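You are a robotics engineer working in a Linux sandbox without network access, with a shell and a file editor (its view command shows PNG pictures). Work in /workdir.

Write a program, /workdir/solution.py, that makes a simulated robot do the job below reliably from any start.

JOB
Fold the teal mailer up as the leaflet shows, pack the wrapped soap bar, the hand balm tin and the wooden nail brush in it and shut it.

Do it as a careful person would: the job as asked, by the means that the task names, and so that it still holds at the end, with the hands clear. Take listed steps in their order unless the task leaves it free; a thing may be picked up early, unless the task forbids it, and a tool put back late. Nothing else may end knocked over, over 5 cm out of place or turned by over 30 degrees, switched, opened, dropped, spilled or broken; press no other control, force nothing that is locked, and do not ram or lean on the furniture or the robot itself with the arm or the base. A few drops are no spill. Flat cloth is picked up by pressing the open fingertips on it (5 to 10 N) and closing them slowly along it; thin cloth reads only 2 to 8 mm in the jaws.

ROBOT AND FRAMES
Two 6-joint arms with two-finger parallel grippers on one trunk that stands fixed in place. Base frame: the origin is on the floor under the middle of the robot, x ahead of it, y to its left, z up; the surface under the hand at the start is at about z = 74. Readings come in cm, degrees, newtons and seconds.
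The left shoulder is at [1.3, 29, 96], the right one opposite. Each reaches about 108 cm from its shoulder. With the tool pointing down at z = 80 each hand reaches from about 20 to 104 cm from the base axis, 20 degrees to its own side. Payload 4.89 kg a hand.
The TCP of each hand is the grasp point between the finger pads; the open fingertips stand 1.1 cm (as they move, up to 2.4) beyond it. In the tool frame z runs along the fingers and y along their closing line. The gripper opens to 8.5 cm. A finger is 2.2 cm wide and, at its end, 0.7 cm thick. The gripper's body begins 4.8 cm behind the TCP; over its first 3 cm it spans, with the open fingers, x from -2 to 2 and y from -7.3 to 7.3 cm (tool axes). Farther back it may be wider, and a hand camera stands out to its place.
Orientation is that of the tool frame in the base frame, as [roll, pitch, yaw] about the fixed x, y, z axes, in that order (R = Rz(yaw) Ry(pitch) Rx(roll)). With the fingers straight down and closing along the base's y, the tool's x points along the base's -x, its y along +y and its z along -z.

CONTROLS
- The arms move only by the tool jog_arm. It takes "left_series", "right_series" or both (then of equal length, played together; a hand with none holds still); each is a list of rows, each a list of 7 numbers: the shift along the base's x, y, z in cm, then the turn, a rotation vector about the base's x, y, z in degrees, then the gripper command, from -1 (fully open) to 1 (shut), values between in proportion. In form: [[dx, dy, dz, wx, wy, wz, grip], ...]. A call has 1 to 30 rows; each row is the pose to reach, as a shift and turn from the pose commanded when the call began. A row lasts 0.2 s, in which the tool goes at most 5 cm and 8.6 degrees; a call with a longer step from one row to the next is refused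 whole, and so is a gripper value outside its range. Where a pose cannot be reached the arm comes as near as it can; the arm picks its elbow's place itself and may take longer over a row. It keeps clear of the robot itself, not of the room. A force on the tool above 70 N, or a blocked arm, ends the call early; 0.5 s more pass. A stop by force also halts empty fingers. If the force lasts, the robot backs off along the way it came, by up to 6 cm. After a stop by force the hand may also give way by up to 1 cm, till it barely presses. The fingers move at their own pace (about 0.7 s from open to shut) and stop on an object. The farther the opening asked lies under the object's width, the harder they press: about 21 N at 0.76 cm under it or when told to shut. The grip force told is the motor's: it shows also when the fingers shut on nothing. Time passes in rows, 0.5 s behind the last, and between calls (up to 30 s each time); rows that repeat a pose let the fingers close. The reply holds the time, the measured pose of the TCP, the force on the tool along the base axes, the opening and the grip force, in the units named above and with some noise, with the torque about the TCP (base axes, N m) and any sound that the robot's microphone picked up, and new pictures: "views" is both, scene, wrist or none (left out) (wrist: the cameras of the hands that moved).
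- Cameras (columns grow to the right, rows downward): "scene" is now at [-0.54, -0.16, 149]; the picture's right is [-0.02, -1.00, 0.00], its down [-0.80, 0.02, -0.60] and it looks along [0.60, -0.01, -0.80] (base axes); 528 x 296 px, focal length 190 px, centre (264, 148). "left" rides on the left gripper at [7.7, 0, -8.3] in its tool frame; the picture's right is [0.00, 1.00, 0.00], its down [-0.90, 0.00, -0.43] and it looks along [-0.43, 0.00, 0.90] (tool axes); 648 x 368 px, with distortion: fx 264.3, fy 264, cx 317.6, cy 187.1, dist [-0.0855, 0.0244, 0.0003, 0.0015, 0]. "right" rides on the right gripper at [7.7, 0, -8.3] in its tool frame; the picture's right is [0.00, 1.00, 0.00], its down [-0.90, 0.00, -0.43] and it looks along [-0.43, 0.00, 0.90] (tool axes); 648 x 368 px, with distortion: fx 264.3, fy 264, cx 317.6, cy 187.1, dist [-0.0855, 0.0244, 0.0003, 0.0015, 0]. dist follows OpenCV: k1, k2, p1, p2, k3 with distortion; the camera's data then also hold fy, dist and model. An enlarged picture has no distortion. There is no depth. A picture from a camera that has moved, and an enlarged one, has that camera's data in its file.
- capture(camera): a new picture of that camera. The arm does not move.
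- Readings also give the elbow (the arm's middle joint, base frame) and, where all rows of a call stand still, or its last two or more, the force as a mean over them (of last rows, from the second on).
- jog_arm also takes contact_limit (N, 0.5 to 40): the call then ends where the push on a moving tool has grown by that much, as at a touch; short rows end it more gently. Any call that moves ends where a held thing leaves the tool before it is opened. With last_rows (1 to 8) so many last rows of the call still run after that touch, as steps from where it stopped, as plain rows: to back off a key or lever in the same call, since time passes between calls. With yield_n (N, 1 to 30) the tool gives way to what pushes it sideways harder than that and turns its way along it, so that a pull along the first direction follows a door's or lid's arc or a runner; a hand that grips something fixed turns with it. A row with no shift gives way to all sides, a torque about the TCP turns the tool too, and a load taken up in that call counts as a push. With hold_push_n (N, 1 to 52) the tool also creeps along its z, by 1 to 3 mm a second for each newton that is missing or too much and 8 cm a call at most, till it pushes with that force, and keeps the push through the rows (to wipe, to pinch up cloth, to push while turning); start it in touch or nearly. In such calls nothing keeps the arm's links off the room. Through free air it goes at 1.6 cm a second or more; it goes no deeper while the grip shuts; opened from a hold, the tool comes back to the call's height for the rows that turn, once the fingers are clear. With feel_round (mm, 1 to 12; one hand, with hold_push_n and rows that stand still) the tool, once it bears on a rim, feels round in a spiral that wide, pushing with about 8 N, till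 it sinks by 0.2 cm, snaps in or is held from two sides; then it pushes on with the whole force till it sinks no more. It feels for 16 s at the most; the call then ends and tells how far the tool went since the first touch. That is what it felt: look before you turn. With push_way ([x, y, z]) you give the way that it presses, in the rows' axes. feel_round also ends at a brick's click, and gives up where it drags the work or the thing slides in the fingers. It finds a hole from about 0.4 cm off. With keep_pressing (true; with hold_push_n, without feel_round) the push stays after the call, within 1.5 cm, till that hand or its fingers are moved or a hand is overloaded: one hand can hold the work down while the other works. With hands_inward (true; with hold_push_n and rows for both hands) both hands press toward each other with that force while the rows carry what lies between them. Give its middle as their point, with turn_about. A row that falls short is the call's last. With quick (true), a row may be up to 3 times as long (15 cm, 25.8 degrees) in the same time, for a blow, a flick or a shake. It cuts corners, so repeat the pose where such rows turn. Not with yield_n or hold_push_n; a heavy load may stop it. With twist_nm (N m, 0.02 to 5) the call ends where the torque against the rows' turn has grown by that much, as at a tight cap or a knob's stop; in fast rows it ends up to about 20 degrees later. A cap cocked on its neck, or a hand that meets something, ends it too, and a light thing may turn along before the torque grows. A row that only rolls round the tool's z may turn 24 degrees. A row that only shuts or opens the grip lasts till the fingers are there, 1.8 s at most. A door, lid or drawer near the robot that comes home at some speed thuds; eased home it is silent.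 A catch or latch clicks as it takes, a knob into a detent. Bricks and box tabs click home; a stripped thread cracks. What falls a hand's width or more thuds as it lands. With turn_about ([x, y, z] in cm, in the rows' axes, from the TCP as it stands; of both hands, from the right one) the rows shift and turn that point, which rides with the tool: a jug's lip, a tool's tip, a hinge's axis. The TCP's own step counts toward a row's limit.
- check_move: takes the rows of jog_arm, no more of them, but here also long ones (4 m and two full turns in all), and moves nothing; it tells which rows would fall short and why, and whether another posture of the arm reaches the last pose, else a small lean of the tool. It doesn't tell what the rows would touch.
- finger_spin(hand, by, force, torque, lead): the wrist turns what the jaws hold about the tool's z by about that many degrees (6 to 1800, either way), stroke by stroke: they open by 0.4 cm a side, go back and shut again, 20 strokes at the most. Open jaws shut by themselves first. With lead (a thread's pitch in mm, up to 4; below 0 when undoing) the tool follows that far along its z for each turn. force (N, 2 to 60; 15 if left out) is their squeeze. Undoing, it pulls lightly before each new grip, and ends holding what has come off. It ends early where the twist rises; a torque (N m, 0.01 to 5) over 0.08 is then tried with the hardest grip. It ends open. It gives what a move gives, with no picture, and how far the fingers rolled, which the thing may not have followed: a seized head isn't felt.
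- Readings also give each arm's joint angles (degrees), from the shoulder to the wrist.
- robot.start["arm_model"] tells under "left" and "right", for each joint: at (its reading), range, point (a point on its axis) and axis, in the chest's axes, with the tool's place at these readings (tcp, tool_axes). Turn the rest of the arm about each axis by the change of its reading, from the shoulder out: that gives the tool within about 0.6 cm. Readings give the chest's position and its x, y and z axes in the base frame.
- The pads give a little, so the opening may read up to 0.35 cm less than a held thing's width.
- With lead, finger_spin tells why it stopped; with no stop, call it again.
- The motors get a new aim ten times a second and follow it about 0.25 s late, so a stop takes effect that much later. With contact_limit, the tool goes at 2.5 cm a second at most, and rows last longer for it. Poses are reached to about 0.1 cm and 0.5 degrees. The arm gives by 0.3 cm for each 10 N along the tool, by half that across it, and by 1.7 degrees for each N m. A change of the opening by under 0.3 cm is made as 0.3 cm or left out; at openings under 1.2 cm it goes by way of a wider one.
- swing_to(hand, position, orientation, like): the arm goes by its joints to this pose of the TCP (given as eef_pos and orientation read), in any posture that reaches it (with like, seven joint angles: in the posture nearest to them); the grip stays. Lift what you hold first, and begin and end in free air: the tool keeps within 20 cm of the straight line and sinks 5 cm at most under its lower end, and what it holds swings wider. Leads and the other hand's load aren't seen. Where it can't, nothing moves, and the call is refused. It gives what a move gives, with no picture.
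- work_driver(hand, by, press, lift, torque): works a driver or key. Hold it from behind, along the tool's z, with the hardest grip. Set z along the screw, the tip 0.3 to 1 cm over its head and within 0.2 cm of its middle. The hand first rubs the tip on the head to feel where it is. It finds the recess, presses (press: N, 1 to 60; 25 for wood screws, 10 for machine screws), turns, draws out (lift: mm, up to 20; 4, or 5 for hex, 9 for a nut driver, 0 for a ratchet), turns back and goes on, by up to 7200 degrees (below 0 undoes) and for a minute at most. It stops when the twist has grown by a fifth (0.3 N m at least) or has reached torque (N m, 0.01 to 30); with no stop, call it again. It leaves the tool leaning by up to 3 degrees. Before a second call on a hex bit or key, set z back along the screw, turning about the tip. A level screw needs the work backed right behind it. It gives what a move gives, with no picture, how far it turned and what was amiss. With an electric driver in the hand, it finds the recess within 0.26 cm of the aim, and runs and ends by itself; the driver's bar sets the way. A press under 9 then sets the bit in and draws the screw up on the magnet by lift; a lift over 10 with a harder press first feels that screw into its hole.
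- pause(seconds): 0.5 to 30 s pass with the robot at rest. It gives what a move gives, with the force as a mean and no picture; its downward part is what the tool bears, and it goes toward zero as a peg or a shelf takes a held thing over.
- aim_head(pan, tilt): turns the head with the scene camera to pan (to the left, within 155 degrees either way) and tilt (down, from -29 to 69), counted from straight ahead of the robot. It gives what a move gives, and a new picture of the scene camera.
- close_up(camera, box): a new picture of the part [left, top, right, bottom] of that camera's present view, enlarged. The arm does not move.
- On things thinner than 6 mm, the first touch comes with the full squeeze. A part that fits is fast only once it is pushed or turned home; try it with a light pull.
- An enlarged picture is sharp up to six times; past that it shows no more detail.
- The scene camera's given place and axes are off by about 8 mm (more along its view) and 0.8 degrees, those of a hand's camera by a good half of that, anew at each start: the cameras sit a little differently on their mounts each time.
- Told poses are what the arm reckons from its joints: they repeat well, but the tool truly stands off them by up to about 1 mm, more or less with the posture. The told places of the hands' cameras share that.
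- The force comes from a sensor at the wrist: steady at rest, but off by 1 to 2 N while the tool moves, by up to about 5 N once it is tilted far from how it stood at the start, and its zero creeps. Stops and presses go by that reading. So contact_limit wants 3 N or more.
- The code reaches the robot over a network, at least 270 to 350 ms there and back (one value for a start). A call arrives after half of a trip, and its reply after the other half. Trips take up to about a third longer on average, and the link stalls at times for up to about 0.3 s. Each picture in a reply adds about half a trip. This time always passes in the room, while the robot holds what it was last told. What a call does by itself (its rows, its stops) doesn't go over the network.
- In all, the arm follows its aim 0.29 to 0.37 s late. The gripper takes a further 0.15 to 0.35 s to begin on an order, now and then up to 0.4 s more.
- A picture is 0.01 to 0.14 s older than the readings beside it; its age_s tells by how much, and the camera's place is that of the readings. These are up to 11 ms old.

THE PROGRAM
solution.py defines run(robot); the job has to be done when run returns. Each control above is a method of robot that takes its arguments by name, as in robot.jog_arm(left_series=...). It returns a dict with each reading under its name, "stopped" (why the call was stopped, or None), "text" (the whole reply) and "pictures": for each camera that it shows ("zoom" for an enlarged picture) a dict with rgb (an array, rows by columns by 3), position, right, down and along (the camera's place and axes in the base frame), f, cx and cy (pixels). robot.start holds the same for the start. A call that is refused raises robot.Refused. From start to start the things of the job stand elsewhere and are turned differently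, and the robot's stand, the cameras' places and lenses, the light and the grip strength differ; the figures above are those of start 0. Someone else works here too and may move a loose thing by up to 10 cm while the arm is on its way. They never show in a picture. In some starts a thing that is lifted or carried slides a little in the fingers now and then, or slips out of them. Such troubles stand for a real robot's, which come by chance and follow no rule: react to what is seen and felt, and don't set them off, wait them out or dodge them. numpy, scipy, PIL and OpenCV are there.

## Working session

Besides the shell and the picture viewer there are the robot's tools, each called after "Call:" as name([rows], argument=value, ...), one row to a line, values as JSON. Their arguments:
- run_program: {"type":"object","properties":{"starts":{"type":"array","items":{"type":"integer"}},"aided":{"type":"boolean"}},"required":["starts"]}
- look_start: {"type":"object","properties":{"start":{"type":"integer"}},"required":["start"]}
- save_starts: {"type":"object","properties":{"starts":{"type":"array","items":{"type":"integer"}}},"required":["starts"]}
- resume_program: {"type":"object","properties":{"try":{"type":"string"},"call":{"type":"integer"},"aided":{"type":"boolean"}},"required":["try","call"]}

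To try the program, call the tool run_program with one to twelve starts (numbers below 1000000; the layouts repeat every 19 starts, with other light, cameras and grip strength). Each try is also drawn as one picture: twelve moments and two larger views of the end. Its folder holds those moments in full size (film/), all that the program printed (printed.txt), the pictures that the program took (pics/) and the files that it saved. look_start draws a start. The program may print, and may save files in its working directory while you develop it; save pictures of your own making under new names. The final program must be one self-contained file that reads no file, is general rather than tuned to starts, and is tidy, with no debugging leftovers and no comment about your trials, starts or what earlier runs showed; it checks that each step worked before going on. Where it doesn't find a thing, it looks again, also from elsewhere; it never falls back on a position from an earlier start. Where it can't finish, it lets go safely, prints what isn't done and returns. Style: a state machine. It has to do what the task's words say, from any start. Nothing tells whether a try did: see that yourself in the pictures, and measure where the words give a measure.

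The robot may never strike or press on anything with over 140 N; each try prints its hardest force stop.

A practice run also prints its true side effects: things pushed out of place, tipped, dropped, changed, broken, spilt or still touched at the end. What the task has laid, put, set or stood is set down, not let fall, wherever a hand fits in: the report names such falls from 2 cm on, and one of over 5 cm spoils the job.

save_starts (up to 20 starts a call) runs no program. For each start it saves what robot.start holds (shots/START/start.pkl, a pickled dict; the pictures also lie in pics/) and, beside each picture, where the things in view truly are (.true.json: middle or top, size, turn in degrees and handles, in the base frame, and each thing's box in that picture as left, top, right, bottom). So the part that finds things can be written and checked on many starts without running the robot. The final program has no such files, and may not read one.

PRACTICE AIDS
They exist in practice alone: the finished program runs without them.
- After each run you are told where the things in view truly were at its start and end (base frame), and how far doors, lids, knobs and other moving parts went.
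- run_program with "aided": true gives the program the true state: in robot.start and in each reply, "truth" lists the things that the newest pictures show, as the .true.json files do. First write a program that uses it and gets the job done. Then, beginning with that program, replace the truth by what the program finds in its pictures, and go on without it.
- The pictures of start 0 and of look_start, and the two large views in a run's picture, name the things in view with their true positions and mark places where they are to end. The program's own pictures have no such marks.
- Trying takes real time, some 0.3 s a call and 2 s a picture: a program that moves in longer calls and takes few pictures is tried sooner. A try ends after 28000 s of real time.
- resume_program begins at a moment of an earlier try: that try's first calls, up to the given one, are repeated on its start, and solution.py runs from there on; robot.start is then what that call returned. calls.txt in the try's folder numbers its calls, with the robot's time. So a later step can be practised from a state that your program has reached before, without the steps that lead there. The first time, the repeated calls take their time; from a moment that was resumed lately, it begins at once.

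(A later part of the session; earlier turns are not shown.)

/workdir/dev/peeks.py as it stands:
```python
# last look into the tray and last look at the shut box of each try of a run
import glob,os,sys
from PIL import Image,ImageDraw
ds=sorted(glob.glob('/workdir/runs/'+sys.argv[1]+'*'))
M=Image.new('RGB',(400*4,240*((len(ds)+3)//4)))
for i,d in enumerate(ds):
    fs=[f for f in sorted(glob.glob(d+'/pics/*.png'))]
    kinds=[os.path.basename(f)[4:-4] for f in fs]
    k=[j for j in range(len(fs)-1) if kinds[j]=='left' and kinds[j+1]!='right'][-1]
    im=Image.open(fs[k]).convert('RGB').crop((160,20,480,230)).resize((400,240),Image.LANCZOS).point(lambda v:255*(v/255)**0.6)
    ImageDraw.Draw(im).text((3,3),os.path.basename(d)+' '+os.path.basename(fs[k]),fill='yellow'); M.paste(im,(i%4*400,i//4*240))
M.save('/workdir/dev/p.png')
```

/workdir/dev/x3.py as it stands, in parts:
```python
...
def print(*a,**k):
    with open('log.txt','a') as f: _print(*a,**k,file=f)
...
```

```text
truly, at the start (base frame, cm): teal mailer middle [66.9, 13.7, 74.1], turned -77.0 degrees; wrapped soap bar middle [47.6, 39.0, 75.0], turned -57.0 degrees; teal mailer inside top [67.3, 13.8, 74.3], turned -77.0 degrees; hand balm tin middle [70.2, -31.5, 74.9], turned 14.0 degrees; wooden nail brush middle [55.1, -15.2, 75.0], turned 150.0 degrees; teal mailer right inner wall middle [71.7, -6.9, 74.1], turned to 0.0 degrees (shut 90.0, open 0.0); teal mailer right wall top middle [70.9, -3.5, 74.1], turned to 0.0 degrees (shut 90.0, open 0.0); teal mailer right outer wall middle [70.1, 0.0, 74.1], turned to 0.0 degrees (shut 90.0, open 0.0); teal mailer right front ear middle [60.5, -1.6, 74.1], turned to -0.0 degrees (shut 90.0, open 0.0); teal mailer left front ear middle [54.4, 24.7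, 74.1], turned to -0.0 degrees (shut 90.0, open 0.0); teal mailer left inner wall middle [62.1, 34.4, 74.1], turned to 0.0 degrees (shut 90.0, open 0.0); teal mailer left wall top middle [62.9, 31.0, 74.1], turned to 0.0 degrees (shut 90.0, open 0.0); leaflet middle [98.7, -28.2, 87.3], turned -92.0 degrees; teal mailer left outer wall middle [63.8, 27.5, 74.1], turned to 0.0 degrees (shut 90.0, open 0.0); teal mailer right back ear middle [79.5, 2.8, 74.1], turned to 0.0 degrees (shut 90.0, open 0.0); teal mailer left back ear middle [73.4, 29.1, 74.1], turned to 0.0 degrees (shut 90.0, open 0.0)
truly, at the end (base frame, cm): teal mailer left wall top middle [59.3, 14.1, 80.6], turned to 93.3 degrees (shut 90.0, open 0.0); teal mailer right wall top middle [59.4, -6.9, 80.6], turned to 94.0 degrees (shut 90.0, open 0.0); teal mailer left outer wall middle [59.3, 14.5, 77.4], turned to 89.6 degrees (shut 90.0, open 0.0); teal mailer left lid wing middle [59.3, 13.2, 78.0], turned to 93.0 degrees (shut 90.0, open 0.0); teal mailer left inner wall middle [59.3, 13.7, 77.4], turned to 86.0 degrees (shut 90.0, open 0.0); teal mailer right outer wall middle [59.4, -7.2, 77.4], turned to 89.6 degrees (shut 90.0, open 0.0); teal mailer right lid wing middle [59.4, -5.9, 78.0], turned to 93.6 degrees (shut 90.0, open 0.0); teal mailer right inner wall middle [59.4, -6.5, 77.4], turned to 85.4 degrees (shut 90.0, open 0.0)
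truly, parts that move: teal mailer right inner wall turns from 90 (shut) to 0 (open) degrees: 0 at the start, 0 to 99 on the way, 85.4 at the end; teal mailer right wall top turns from 90 (shut) to 0 (open) degrees: 0 at the start, -0.3 to 99.6 on the way, 94 at the end; teal mailer right outer wall turns from 90 (shut) to 0 (open) degrees: 0 at the start, 0 to 92.9 on the way, 89.6 at the end; teal mailer right front ear turns from 90 (shut) to 0 (open) degrees: -0 at the start, -33.5 to 156.4 on the way, 89.6 at the end; teal mailer left front ear turns from 90 (shut) to 0 (open) degrees: -0 at the start, -33.5 to 155.8 on the way, 89.6 at the end; teal mailer left inner wall turns from 90 (shut) to 0 (open) degrees: 0 at the start, 0 to 109.9 on the way, 86 at the end; teal mailer left wall top turns from 90 (shut) to 0 (open) degrees: 0 at the start, 0 to 99.3 on the way, 93.3 at the end; teal mailer left outer wall turns from 90 (shut) to 0 (open) degrees: 0 at the start, 0 to 92.9 on the way, 89.6 at the end
putting the nail brush aside
sliding the blank
folding: front wall
folding: lid's raising
folding: back wall
folding: back wall
folding: left wing's straightening
folding: left ears
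folding: right ears
folding: left outer wall
folding: right outer wall
folding: squaring
folding: left inner wall
folding: left tabs
folding: right inner wall
folding: right tabs
folding: left wing
folding: right wing
folding: tuck flap's kink
folding: tuck flap
packing the balm tin
pushing the balm tin to the side
packing the soap bar
pushing the soap bar to the side
packing the nail brush
shutting the lid
done: the mailer is folded, packed and shut

start 121: the program ran to its end; ended at 1176 s after 407 calls; force stops 0; side effects: none; picture: runs/079_start121/film.png
truly, at the start (base frame, cm): teal mailer middle [65.2, 9.8, 74.1], turned 35.0 degrees; wrapped soap bar middle [58.4, 45.3, 75.0], turned -171.0 degrees; teal mailer inside top [65.0, 10.2, 74.3], turned 35.0 degrees; hand balm tin middle [62.4, -18.7, 74.9], turned -136.0 degrees; wooden nail brush middle [78.4, -14.5, 75.0], turned -106.0 degrees; teal mailer right lid wing middle [63.8, 33.0, 74.1], turned to 0.0 degrees (shut 90.0, open 0.0); teal mailer right back ear middle [70.6, 25.6, 74.1], turned to 0.0 degrees (shut 90.0, open 0.0); teal mailer lid middle [53.9, 25.9, 74.1], turned to -0.0 degrees (shut 90.0, open 0.0); teal mailer right inner wall middle [82.6, 22.0, 74.1], turned to 0.0 degrees (shut 90.0, open 0.0); teal mailer right wall top middle [79.7, 20.0, 74.1], turned to 0.0 degrees (shut 90.0, open 0.0); teal mailer tuck flap middle [48.5, 33.6, 74.1], turned to -0.0 degrees (shut 90.0, open 0.0); teal mailer left front ear middle [59.8, -5.9, 74.1], turned to -0.0 degrees (shut 90.0, open 0.0); teal mailer right outer wall middle [76.7, 17.9, 74.1], turned to 0.0 degrees (shut 90.0, open 0.0); teal mailer back wall middle [59.5, 18.0, 74.1], turned to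 -0.0 degrees (shut 90.0, open 0.0); teal mailer left inner wall middle [47.8, -2.3, 74.1], turned to 0.0 degrees (shut 90.0, open 0.0); teal mailer left wall top middle [50.7, -0.3, 74.1], turned to 0.0 degrees (shut 90.0, open 0.0)
truly, at the end (base frame, cm): teal mailer middle [62.9, 13.3, 74.1], turned -89.0 degrees; teal mailer left wall top middle [62.7, 23.8, 80.6], turned to 92.2 degrees (shut 90.0, open 0.0); teal mailer left outer wall middle [62.7, 24.2, 77.4], turned to 89.6 degrees (shut 90.0, open 0.0); teal mailer left lid wing middle [62.7, 22.9, 78.0], turned to 93.0 degrees (shut 90.0, open 0.0); teal mailer left inner wall middle [62.7, 23.4, 77.4], turned to 87.2 degrees (shut 90.0, open 0.0); teal mailer front wall middle [56.2, 13.1, 77.4], turned to 89.2 degrees (shut 90.0, open 0.0); teal mailer tuck flap middle [56.5, 13.1, 77.3], turned to 88.8 degrees (shut 90.0, open 0.0); teal mailer lid middle [62.9, 13.3, 80.4], turned to 90.8 degrees (shut 90.0, open 0.0)
truly, parts that move: teal mailer right lid wing turns from 90 (shut) to 0 (open) degrees: 0 at the start, -0.9 to 161.8 on the way, 95 at the end; teal mailer right back ear turns from 90 (shut) to 0 (open) degrees: 0 at the start, -41.1 to 155.9 on the way, 89.6 at the end; teal mailer lid turns from 90 (shut) to 0 (open) degrees: -0 at the start, -1.4 to 90.9 on the way, 90.8 at the end; teal mailer right inner wall turns from 90 (shut) to 0 (open) degrees: 0 at the start, 0 to 109.7 on the way, 86.1 at the end; teal mailer right wall top turns from 90 (shut) to 0 (open) degrees: 0 at the start, -0.3 to 99.1 on the way, 93.3 at the end; teal mailer tuck flap turns from 90 (shut) to 0 (open) degrees: -0 at the start, -0 to 128.2 on the way, 88.8 at the end; teal mailer left front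 ear turns from 90 (shut) to 0 (open) degrees: -0 at the start, -34.9 to 154.8 on the way, 89.6 at the end; teal mailer right outer wall turns from 90 (shut) to 0 (open) degrees: 0 at the start, 0 to 92.4 on the way, 89.6 at the end
putting the soap bar aside
sliding the blank
sliding the blank
sliding the blank
sliding the blank
sliding the blank
sliding the blank
folding: front wall
folding: lid's raising
folding: back wall
folding: back wall
folding: left wing's straightening
folding: left ears
folding: right ears
folding: left outer wall
folding: right outer wall
folding: squaring
folding: left inner wall
folding: left tabs
folding: right inner wall
folding: right tabs
folding: left wing
folding: right wing
folding: tuck flap's kink
folding: tuck flap
packing the balm tin
pushing the balm tin to the side
packing the soap bar
pushing the soap bar to the side
packing the nail brush
shutting the lid
done: the mailer is folded, packed and shut

start 122: the program ran to its end; ended at 1095 s after 401 calls; force stops 1, the hardest at 70 N; side effects: none; picture: runs/079_start122/film.png
truly, at the start (base frame, cm): teal mailer middle [68.9, 13.9, 74.1], turned -150.0 degrees; wrapped soap bar middle [61.9, 46.9, 75.0], turned -61.0 degrees; teal mailer inside top [69.2, 13.6, 74.3], turned -150.0 degrees; hand balm tin middle [70.8, -24.3, 74.9], turned -100.0 degrees; wooden nail brush middle [53.2, -24.5, 75.0], turned -161.0 degrees; teal mailer front wall middle [64.0, 22.4, 74.1], turned to 0.0 degrees (shut 90.0, open 0.0); teal mailer left front ear middle [75.7, 29.1, 74.1], turned to -0.0 degrees (shut 90.0, open 0.0); teal mailer right lid wing middle [68.4, -9.3, 74.1], turned to 0.0 degrees (shut 90.0, open 0.0); teal mailer right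 back ear middle [62.2, -1.3, 74.1], turned to 0.0 degrees (shut 90.0, open 0.0); teal mailer right front ear middle [52.4, 15.6, 74.1], turned to -0.0 degrees (shut 90.0, open 0.0); teal mailer right inner wall middle [50.6, 3.2, 74.1], turned to 0.0 degrees (shut 90.0, open 0.0); teal mailer left outer wall middle [81.1, 21.0, 74.1], turned to 0.0 degrees (shut 90.0, open 0.0); teal mailer right wall top middle [53.7, 5.0, 74.1], turned to 0.0 degrees (shut 90.0, open 0.0); teal mailer left wall top middle [84.2, 22.8, 74.1], turned to 0.0 degrees (shut 90.0, open 0.0); teal mailer right outer wall middle [56.8, 6.8, 74.1], turned to 0.0 degrees (shut 90.0, open 0.0); teal mailer left inner wall middle [87.3, 24.6, 74.1], turned to 0.0 degrees (shut 90.0, open 0.0)
truly, at the end (base frame, cm): teal mailer middle [64.2, 9.8, 74.1], turned -97.0 degrees; teal mailer left wall top middle [65.5, 20.3, 80.6], turned to 92.8 degrees (shut 90.0, open 0.0); teal mailer left outer wall middle [65.6, 20.6, 77.4], turned to 89.6 degrees (shut 90.0, open 0.0); teal mailer left lid wing middle [65.4, 19.3, 78.0], turned to 93.4 degrees (shut 90.0, open 0.0); teal mailer left inner wall middle [65.5, 19.9, 77.4], turned to 86.6 degrees (shut 90.0, open 0.0); teal mailer front wall middle [57.6, 10.6, 77.4], turned to 89.3 degrees (shut 90.0, open 0.0); teal mailer tuck flap middle [57.9, 10.6, 77.3], turned to 88.7 degrees (shut 90.0, open 0.0); teal mailer lid middle [64.3, 9.8, 80.4], turned to 90.9 degrees (shut 90.0, open 0.0)
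truly, parts that move: teal mailer front wall turns from 90 (shut) to 0 (open) degrees: 0 at the start, 0 to 147.8 on the way, 89.3 at the end; teal mailer left front ear turns from 90 (shut) to 0 (open) degrees: -0 at the start, -30.6 to 156.4 on the way, 89.6 at the end; teal mailer right lid wing turns from 90 (shut) to 0 (open) degrees: 0 at the start, -0.5 to 162.3 on the way, 94.9 at the end; teal mailer right back ear turns from 90 (shut) to 0 (open) degrees: 0 at the start, -43.4 to 154.5 on the way, 89.6 at the end; teal mailer right front ear turns from 90 (shut) to 0 (open) degrees: -0 at the start, -30.6 to 159.7 on the way, 89.8 at the end; teal mailer right inner wall turns from 90 (shut) to 0 (open) degrees: 0 at the start, 0 to 109.2 on the way, 86 at the end; teal mailer left outer wall turns from 90 (shut) to 0 (open) degrees: 0 at the start, 0 to 93.5 on the way, 89.6 at the end; teal mailer right wall top turns from 90 (shut) to 0 (open) degrees: 0 at the start, -0.3 to 99.5 on the way, 93.3 at the end
sliding the blank
sliding the blank
folding: front wall
folding: lid's raising
folding: lid's raising
folding: back wall
folding: left wing's straightening
folding: left ears
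folding: right ears
folding: left outer wall
folding: right outer wall
folding: squaring
folding: left inner wall
folding: left tabs
folding: right inner wall
setback: the inner wall does not come up to the outer one
folding: right inner wall
setback: a move ended early: stopped in row 21 (left hand): the force on the tool passed its limit at 70 N (the readings are from after the stop); the commanded pose is now the measured one
folding: right inner wall
folding: right tabs
folding: left wing
folding: right wing
folding: tuck flap's kink
folding: tuck flap
packing the balm tin
pushing the balm tin to the side
packing the soap bar
pushing the soap bar to the side
packing the nail brush
shutting the lid
done: the mailer is folded, packed and shut

start 123: the program ran to its end; ended at 1024 s after 373 calls; force stops 0; side effects: none; picture: runs/079_start123/film.png
truly, at the start (base frame, cm): teal mailer middle [49.0, -7.1, 74.1], turned -79.0 degrees; wrapped soap bar middle [70.5, 19.6, 75.0], turned -145.0 degrees; teal mailer inside top [49.4, -7.0, 74.3], turned -79.0 degrees; hand balm tin middle [45.6, -38.1, 74.9], turned -62.0 degrees; wooden nail brush middle [60.0, -41.2, 75.0], turned 52.0 degrees; teal mailer left lid wing middle [66.0, 8.7, 74.1], turned to 0.0 degrees (shut 90.0, open 0.0); teal mailer left back ear middle [55.9, 8.0, 74.1], turned to 0.0 degrees (shut 90.0, open 0.0); teal mailer lid middle [68.3, -3.2, 74.1], turned to -0.0 degrees (shut 90.0, open 0.0); teal mailer back wall middle [58.7, -5.2, 74.1], turned to -0.0 degrees (shut 90.0, open 0.0); teal mailer left outer wall middle [46.2, 6.7, 74.1], turned to 0.0 degrees (shut 90.0, open 0.0); teal mailer left wall top middle [45.5, 10.2, 74.1], turned to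 0.0 degrees (shut 90.0, open 0.0); teal mailer left inner wall middle [44.8, 13.7, 74.1], turned to 0.0 degrees (shut 90.0, open 0.0); teal mailer tuck flap middle [77.5, -1.4, 74.1], turned to -0.0 degrees (shut 90.0, open 0.0); teal mailer right inner wall middle [53.2, -27.9, 74.1], turned to 0.0 degrees (shut 90.0, open 0.0); teal mailer right lid wing middle [70.8, -15.1, 74.1], turned to 0.0 degrees (shut 90.0, open 0.0); teal mailer left front ear middle [36.8, 4.2, 74.1], turned to -0.0 degrees (shut 90.0, open 0.0)
truly, at the end (base frame, cm): teal mailer right wall top middle [53.3, -9.1, 80.6], turned to 93.4 degrees (shut 90.0, open 0.0); teal mailer left wall top middle [53.4, 12.0, 80.6], turned to 93.7 degrees (shut 90.0, open 0.0); teal mailer right outer wall middle [53.3, -9.4, 77.4], turned to 89.6 degrees (shut 90.0, open 0.0); teal mailer right lid wing middle [53.3, -8.1, 78.0], turned to 92.5 degrees (shut 90.0, open 0.0); teal mailer right inner wall middle [53.3, -8.7, 77.4], turned to 85.9 degrees (shut 90.0, open 0.0); teal mailer left outer wall middle [53.4, 12.3, 77.4], turned to 89.6 degrees (shut 90.0, open 0.0); teal mailer left lid wing middle [53.4, 11.0, 78.0], turned to 93.9 degrees (shut 90.0, open 0.0); teal mailer left inner wall middle [53.4, 11.6, 77.4], turned to 85.7 degrees (shut 90.0, open 0.0); teal mailer lid middle [53.4, 1.5, 80.4], turned to 91.0 degrees (shut 90.0, open 0.0); teal mailer front wall middle [46.7, 1.5, 77.4], turned to 89.3 degrees (shut 90.0, open 0.0); teal mailer tuck flap middle [47.0, 1.5, 77.3], turned to 88.6 degrees (shut 90.0, open 0.0)
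truly, parts that move: teal mailer left lid wing turns from 90 (shut) to 0 (open) degrees: 0 at the start, -19.9 to 160.8 on the way, 93.9 at the end; teal mailer left back ear turns from 90 (shut) to 0 (open) degrees: 0 at the start, -39.5 to 153.6 on the way, 89.6 at the end; teal mailer lid turns from 90 (shut) to 0 (open) degrees: -0 at the start, -3.9 to 91 on the way, 91 at the end; teal mailer back wall turns from 90 (shut) to 0 (open) degrees: -0 at the start, -0 to 151.1 on the way, 90.3 at the end; teal mailer left outer wall turns from 90 (shut) to 0 (open) degrees: 0 at the start, 0 to 92.4 on the way, 89.6 at the end; teal mailer left wall top turns from 90 (shut) to 0 (open) degrees: 0 at the start, 0 to 99.3 on the way, 93.7 at the end; teal mailer left inner wall turns from 90 (shut) to 0 (open) degrees: 0 at the start, 0 to 109.5 on the way, 85.7 at the end; teal mailer tuck flap turns from 90 (shut) to 0 (open) degrees: -0 at the start, -0 to 126.9 on the way, 88.6 at the end
putting the soap bar aside
sliding the blank
folding: front wall
folding: lid's raising
folding: back wall
folding: back wall
folding: left wing's straightening
folding: left ears
folding: right ears
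folding: left outer wall
folding: right outer wall
folding: squaring
folding: left inner wall
folding: left tabs
folding: right inner wall
folding: right tabs
folding: left wing
folding: right wing
folding: tuck flap's kink
folding: tuck flap
packing the balm tin
pushing the balm tin to the side
packing the soap bar
pushing the soap bar to the side
packing the nail brush
shutting the lid
done: the mailer is folded, packed and shut
```

```bash
cd /workdir && cmp solution.py dev/solution_079.py && echo same && python3 dev/peeks.py 079 && ls runs | tail -15
```

```text
same
078_start5
078_start6
078_start62
079_start112
079_start113
079_start114
079_start115
079_start116
079_start117
079_start118
079_start119
079_start120
079_start121
079_start122
079_start123
```

View /workdir/dev/p.png

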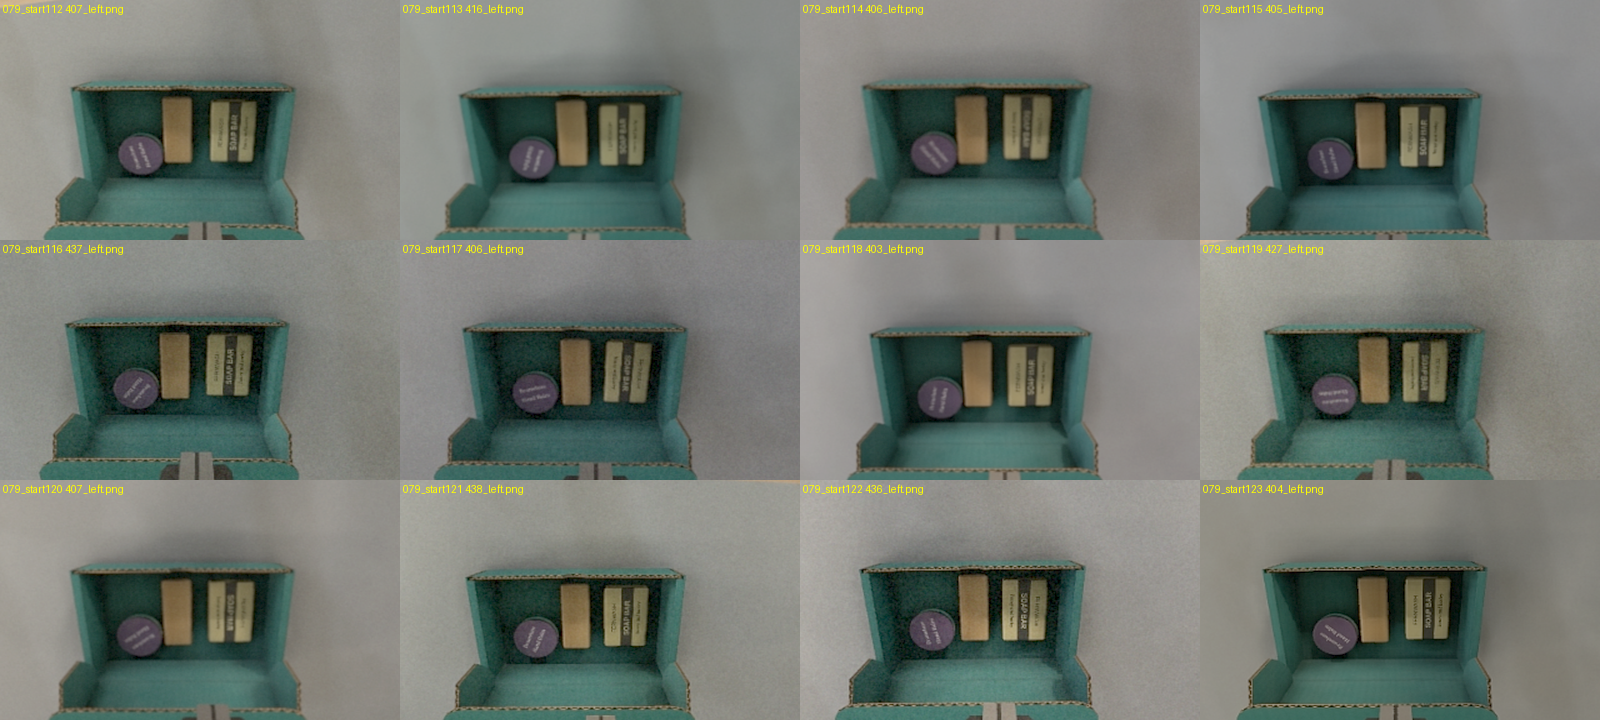

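```bash
cd /workdir && ls runs/079_start115 runs/079_start115/film && ls runs/079_start115/pics | tail -8 && python3 - <<'E'
import glob
from PIL import Image, ImageDraw
out=Image.new('RGB',(1600,3*330))
for i,s in enumerate(range(112,124)):
    f=sorted(glob.glob(f'/workdir/runs/079_start{s}/pics/*left*.png'))[-1]
    im=Image.open(f).convert('RGB'); print(f,im.size)
    w,h=im.size
    im=im.resize((400,int(400*h/w)))
    out.paste(im,((i%4)*400,(i//4)*330))
    ImageDraw.Draw(out).text(((i%4)*400+3,(i//4)*330+3),f"{s} {f.split('/')[-1]}",fill='yellow')
out.save('/workdir/dev/ends.png')
E
```

```text
runs/079_start115:
calls.txt
film
film.png
pics
printed.txt
solution.py

runs/079_start115/film:
00_0s.png
01_30s.png
02_66s.png
03_104s.png
04_161s.png
05_235s.png
06_328s.png
07_464s.png
08_641s.png
09_754s.png
10_886s.png
11_1025s.png
409_zoom.json
409_zoom.png
422_left.json
422_left.png
423_right.json
423_right.png
424_zoom.json
424_zoom.png
/workdir/runs/079_start112/pics/425_left.png (648, 368)
/workdir/runs/079_start113/pics/433_left.png (648, 368)
/workdir/runs/079_start114/pics/423_left.png (648, 368)
/workdir/runs/079_start115/pics/422_left.png (648, 368)
/workdir/runs/079_start116/pics/454_left.png (648, 368)
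/workdir/runs/079_start117/pics/423_left.png (648, 368)
/workdir/runs/079_start118/pics/420_left.png (648, 368)
/workdir/runs/079_start119/pics/443_left.png (648, 368)
/workdir/runs/079_start120/pics/424_left.png (648, 368)
/workdir/runs/079_start121/pics/456_left.png (648, 368)
/workdir/runs/079_start122/pics/453_left.png (648, 368)
/workdir/runs/079_start123/pics/422_left.png (648, 368)
```

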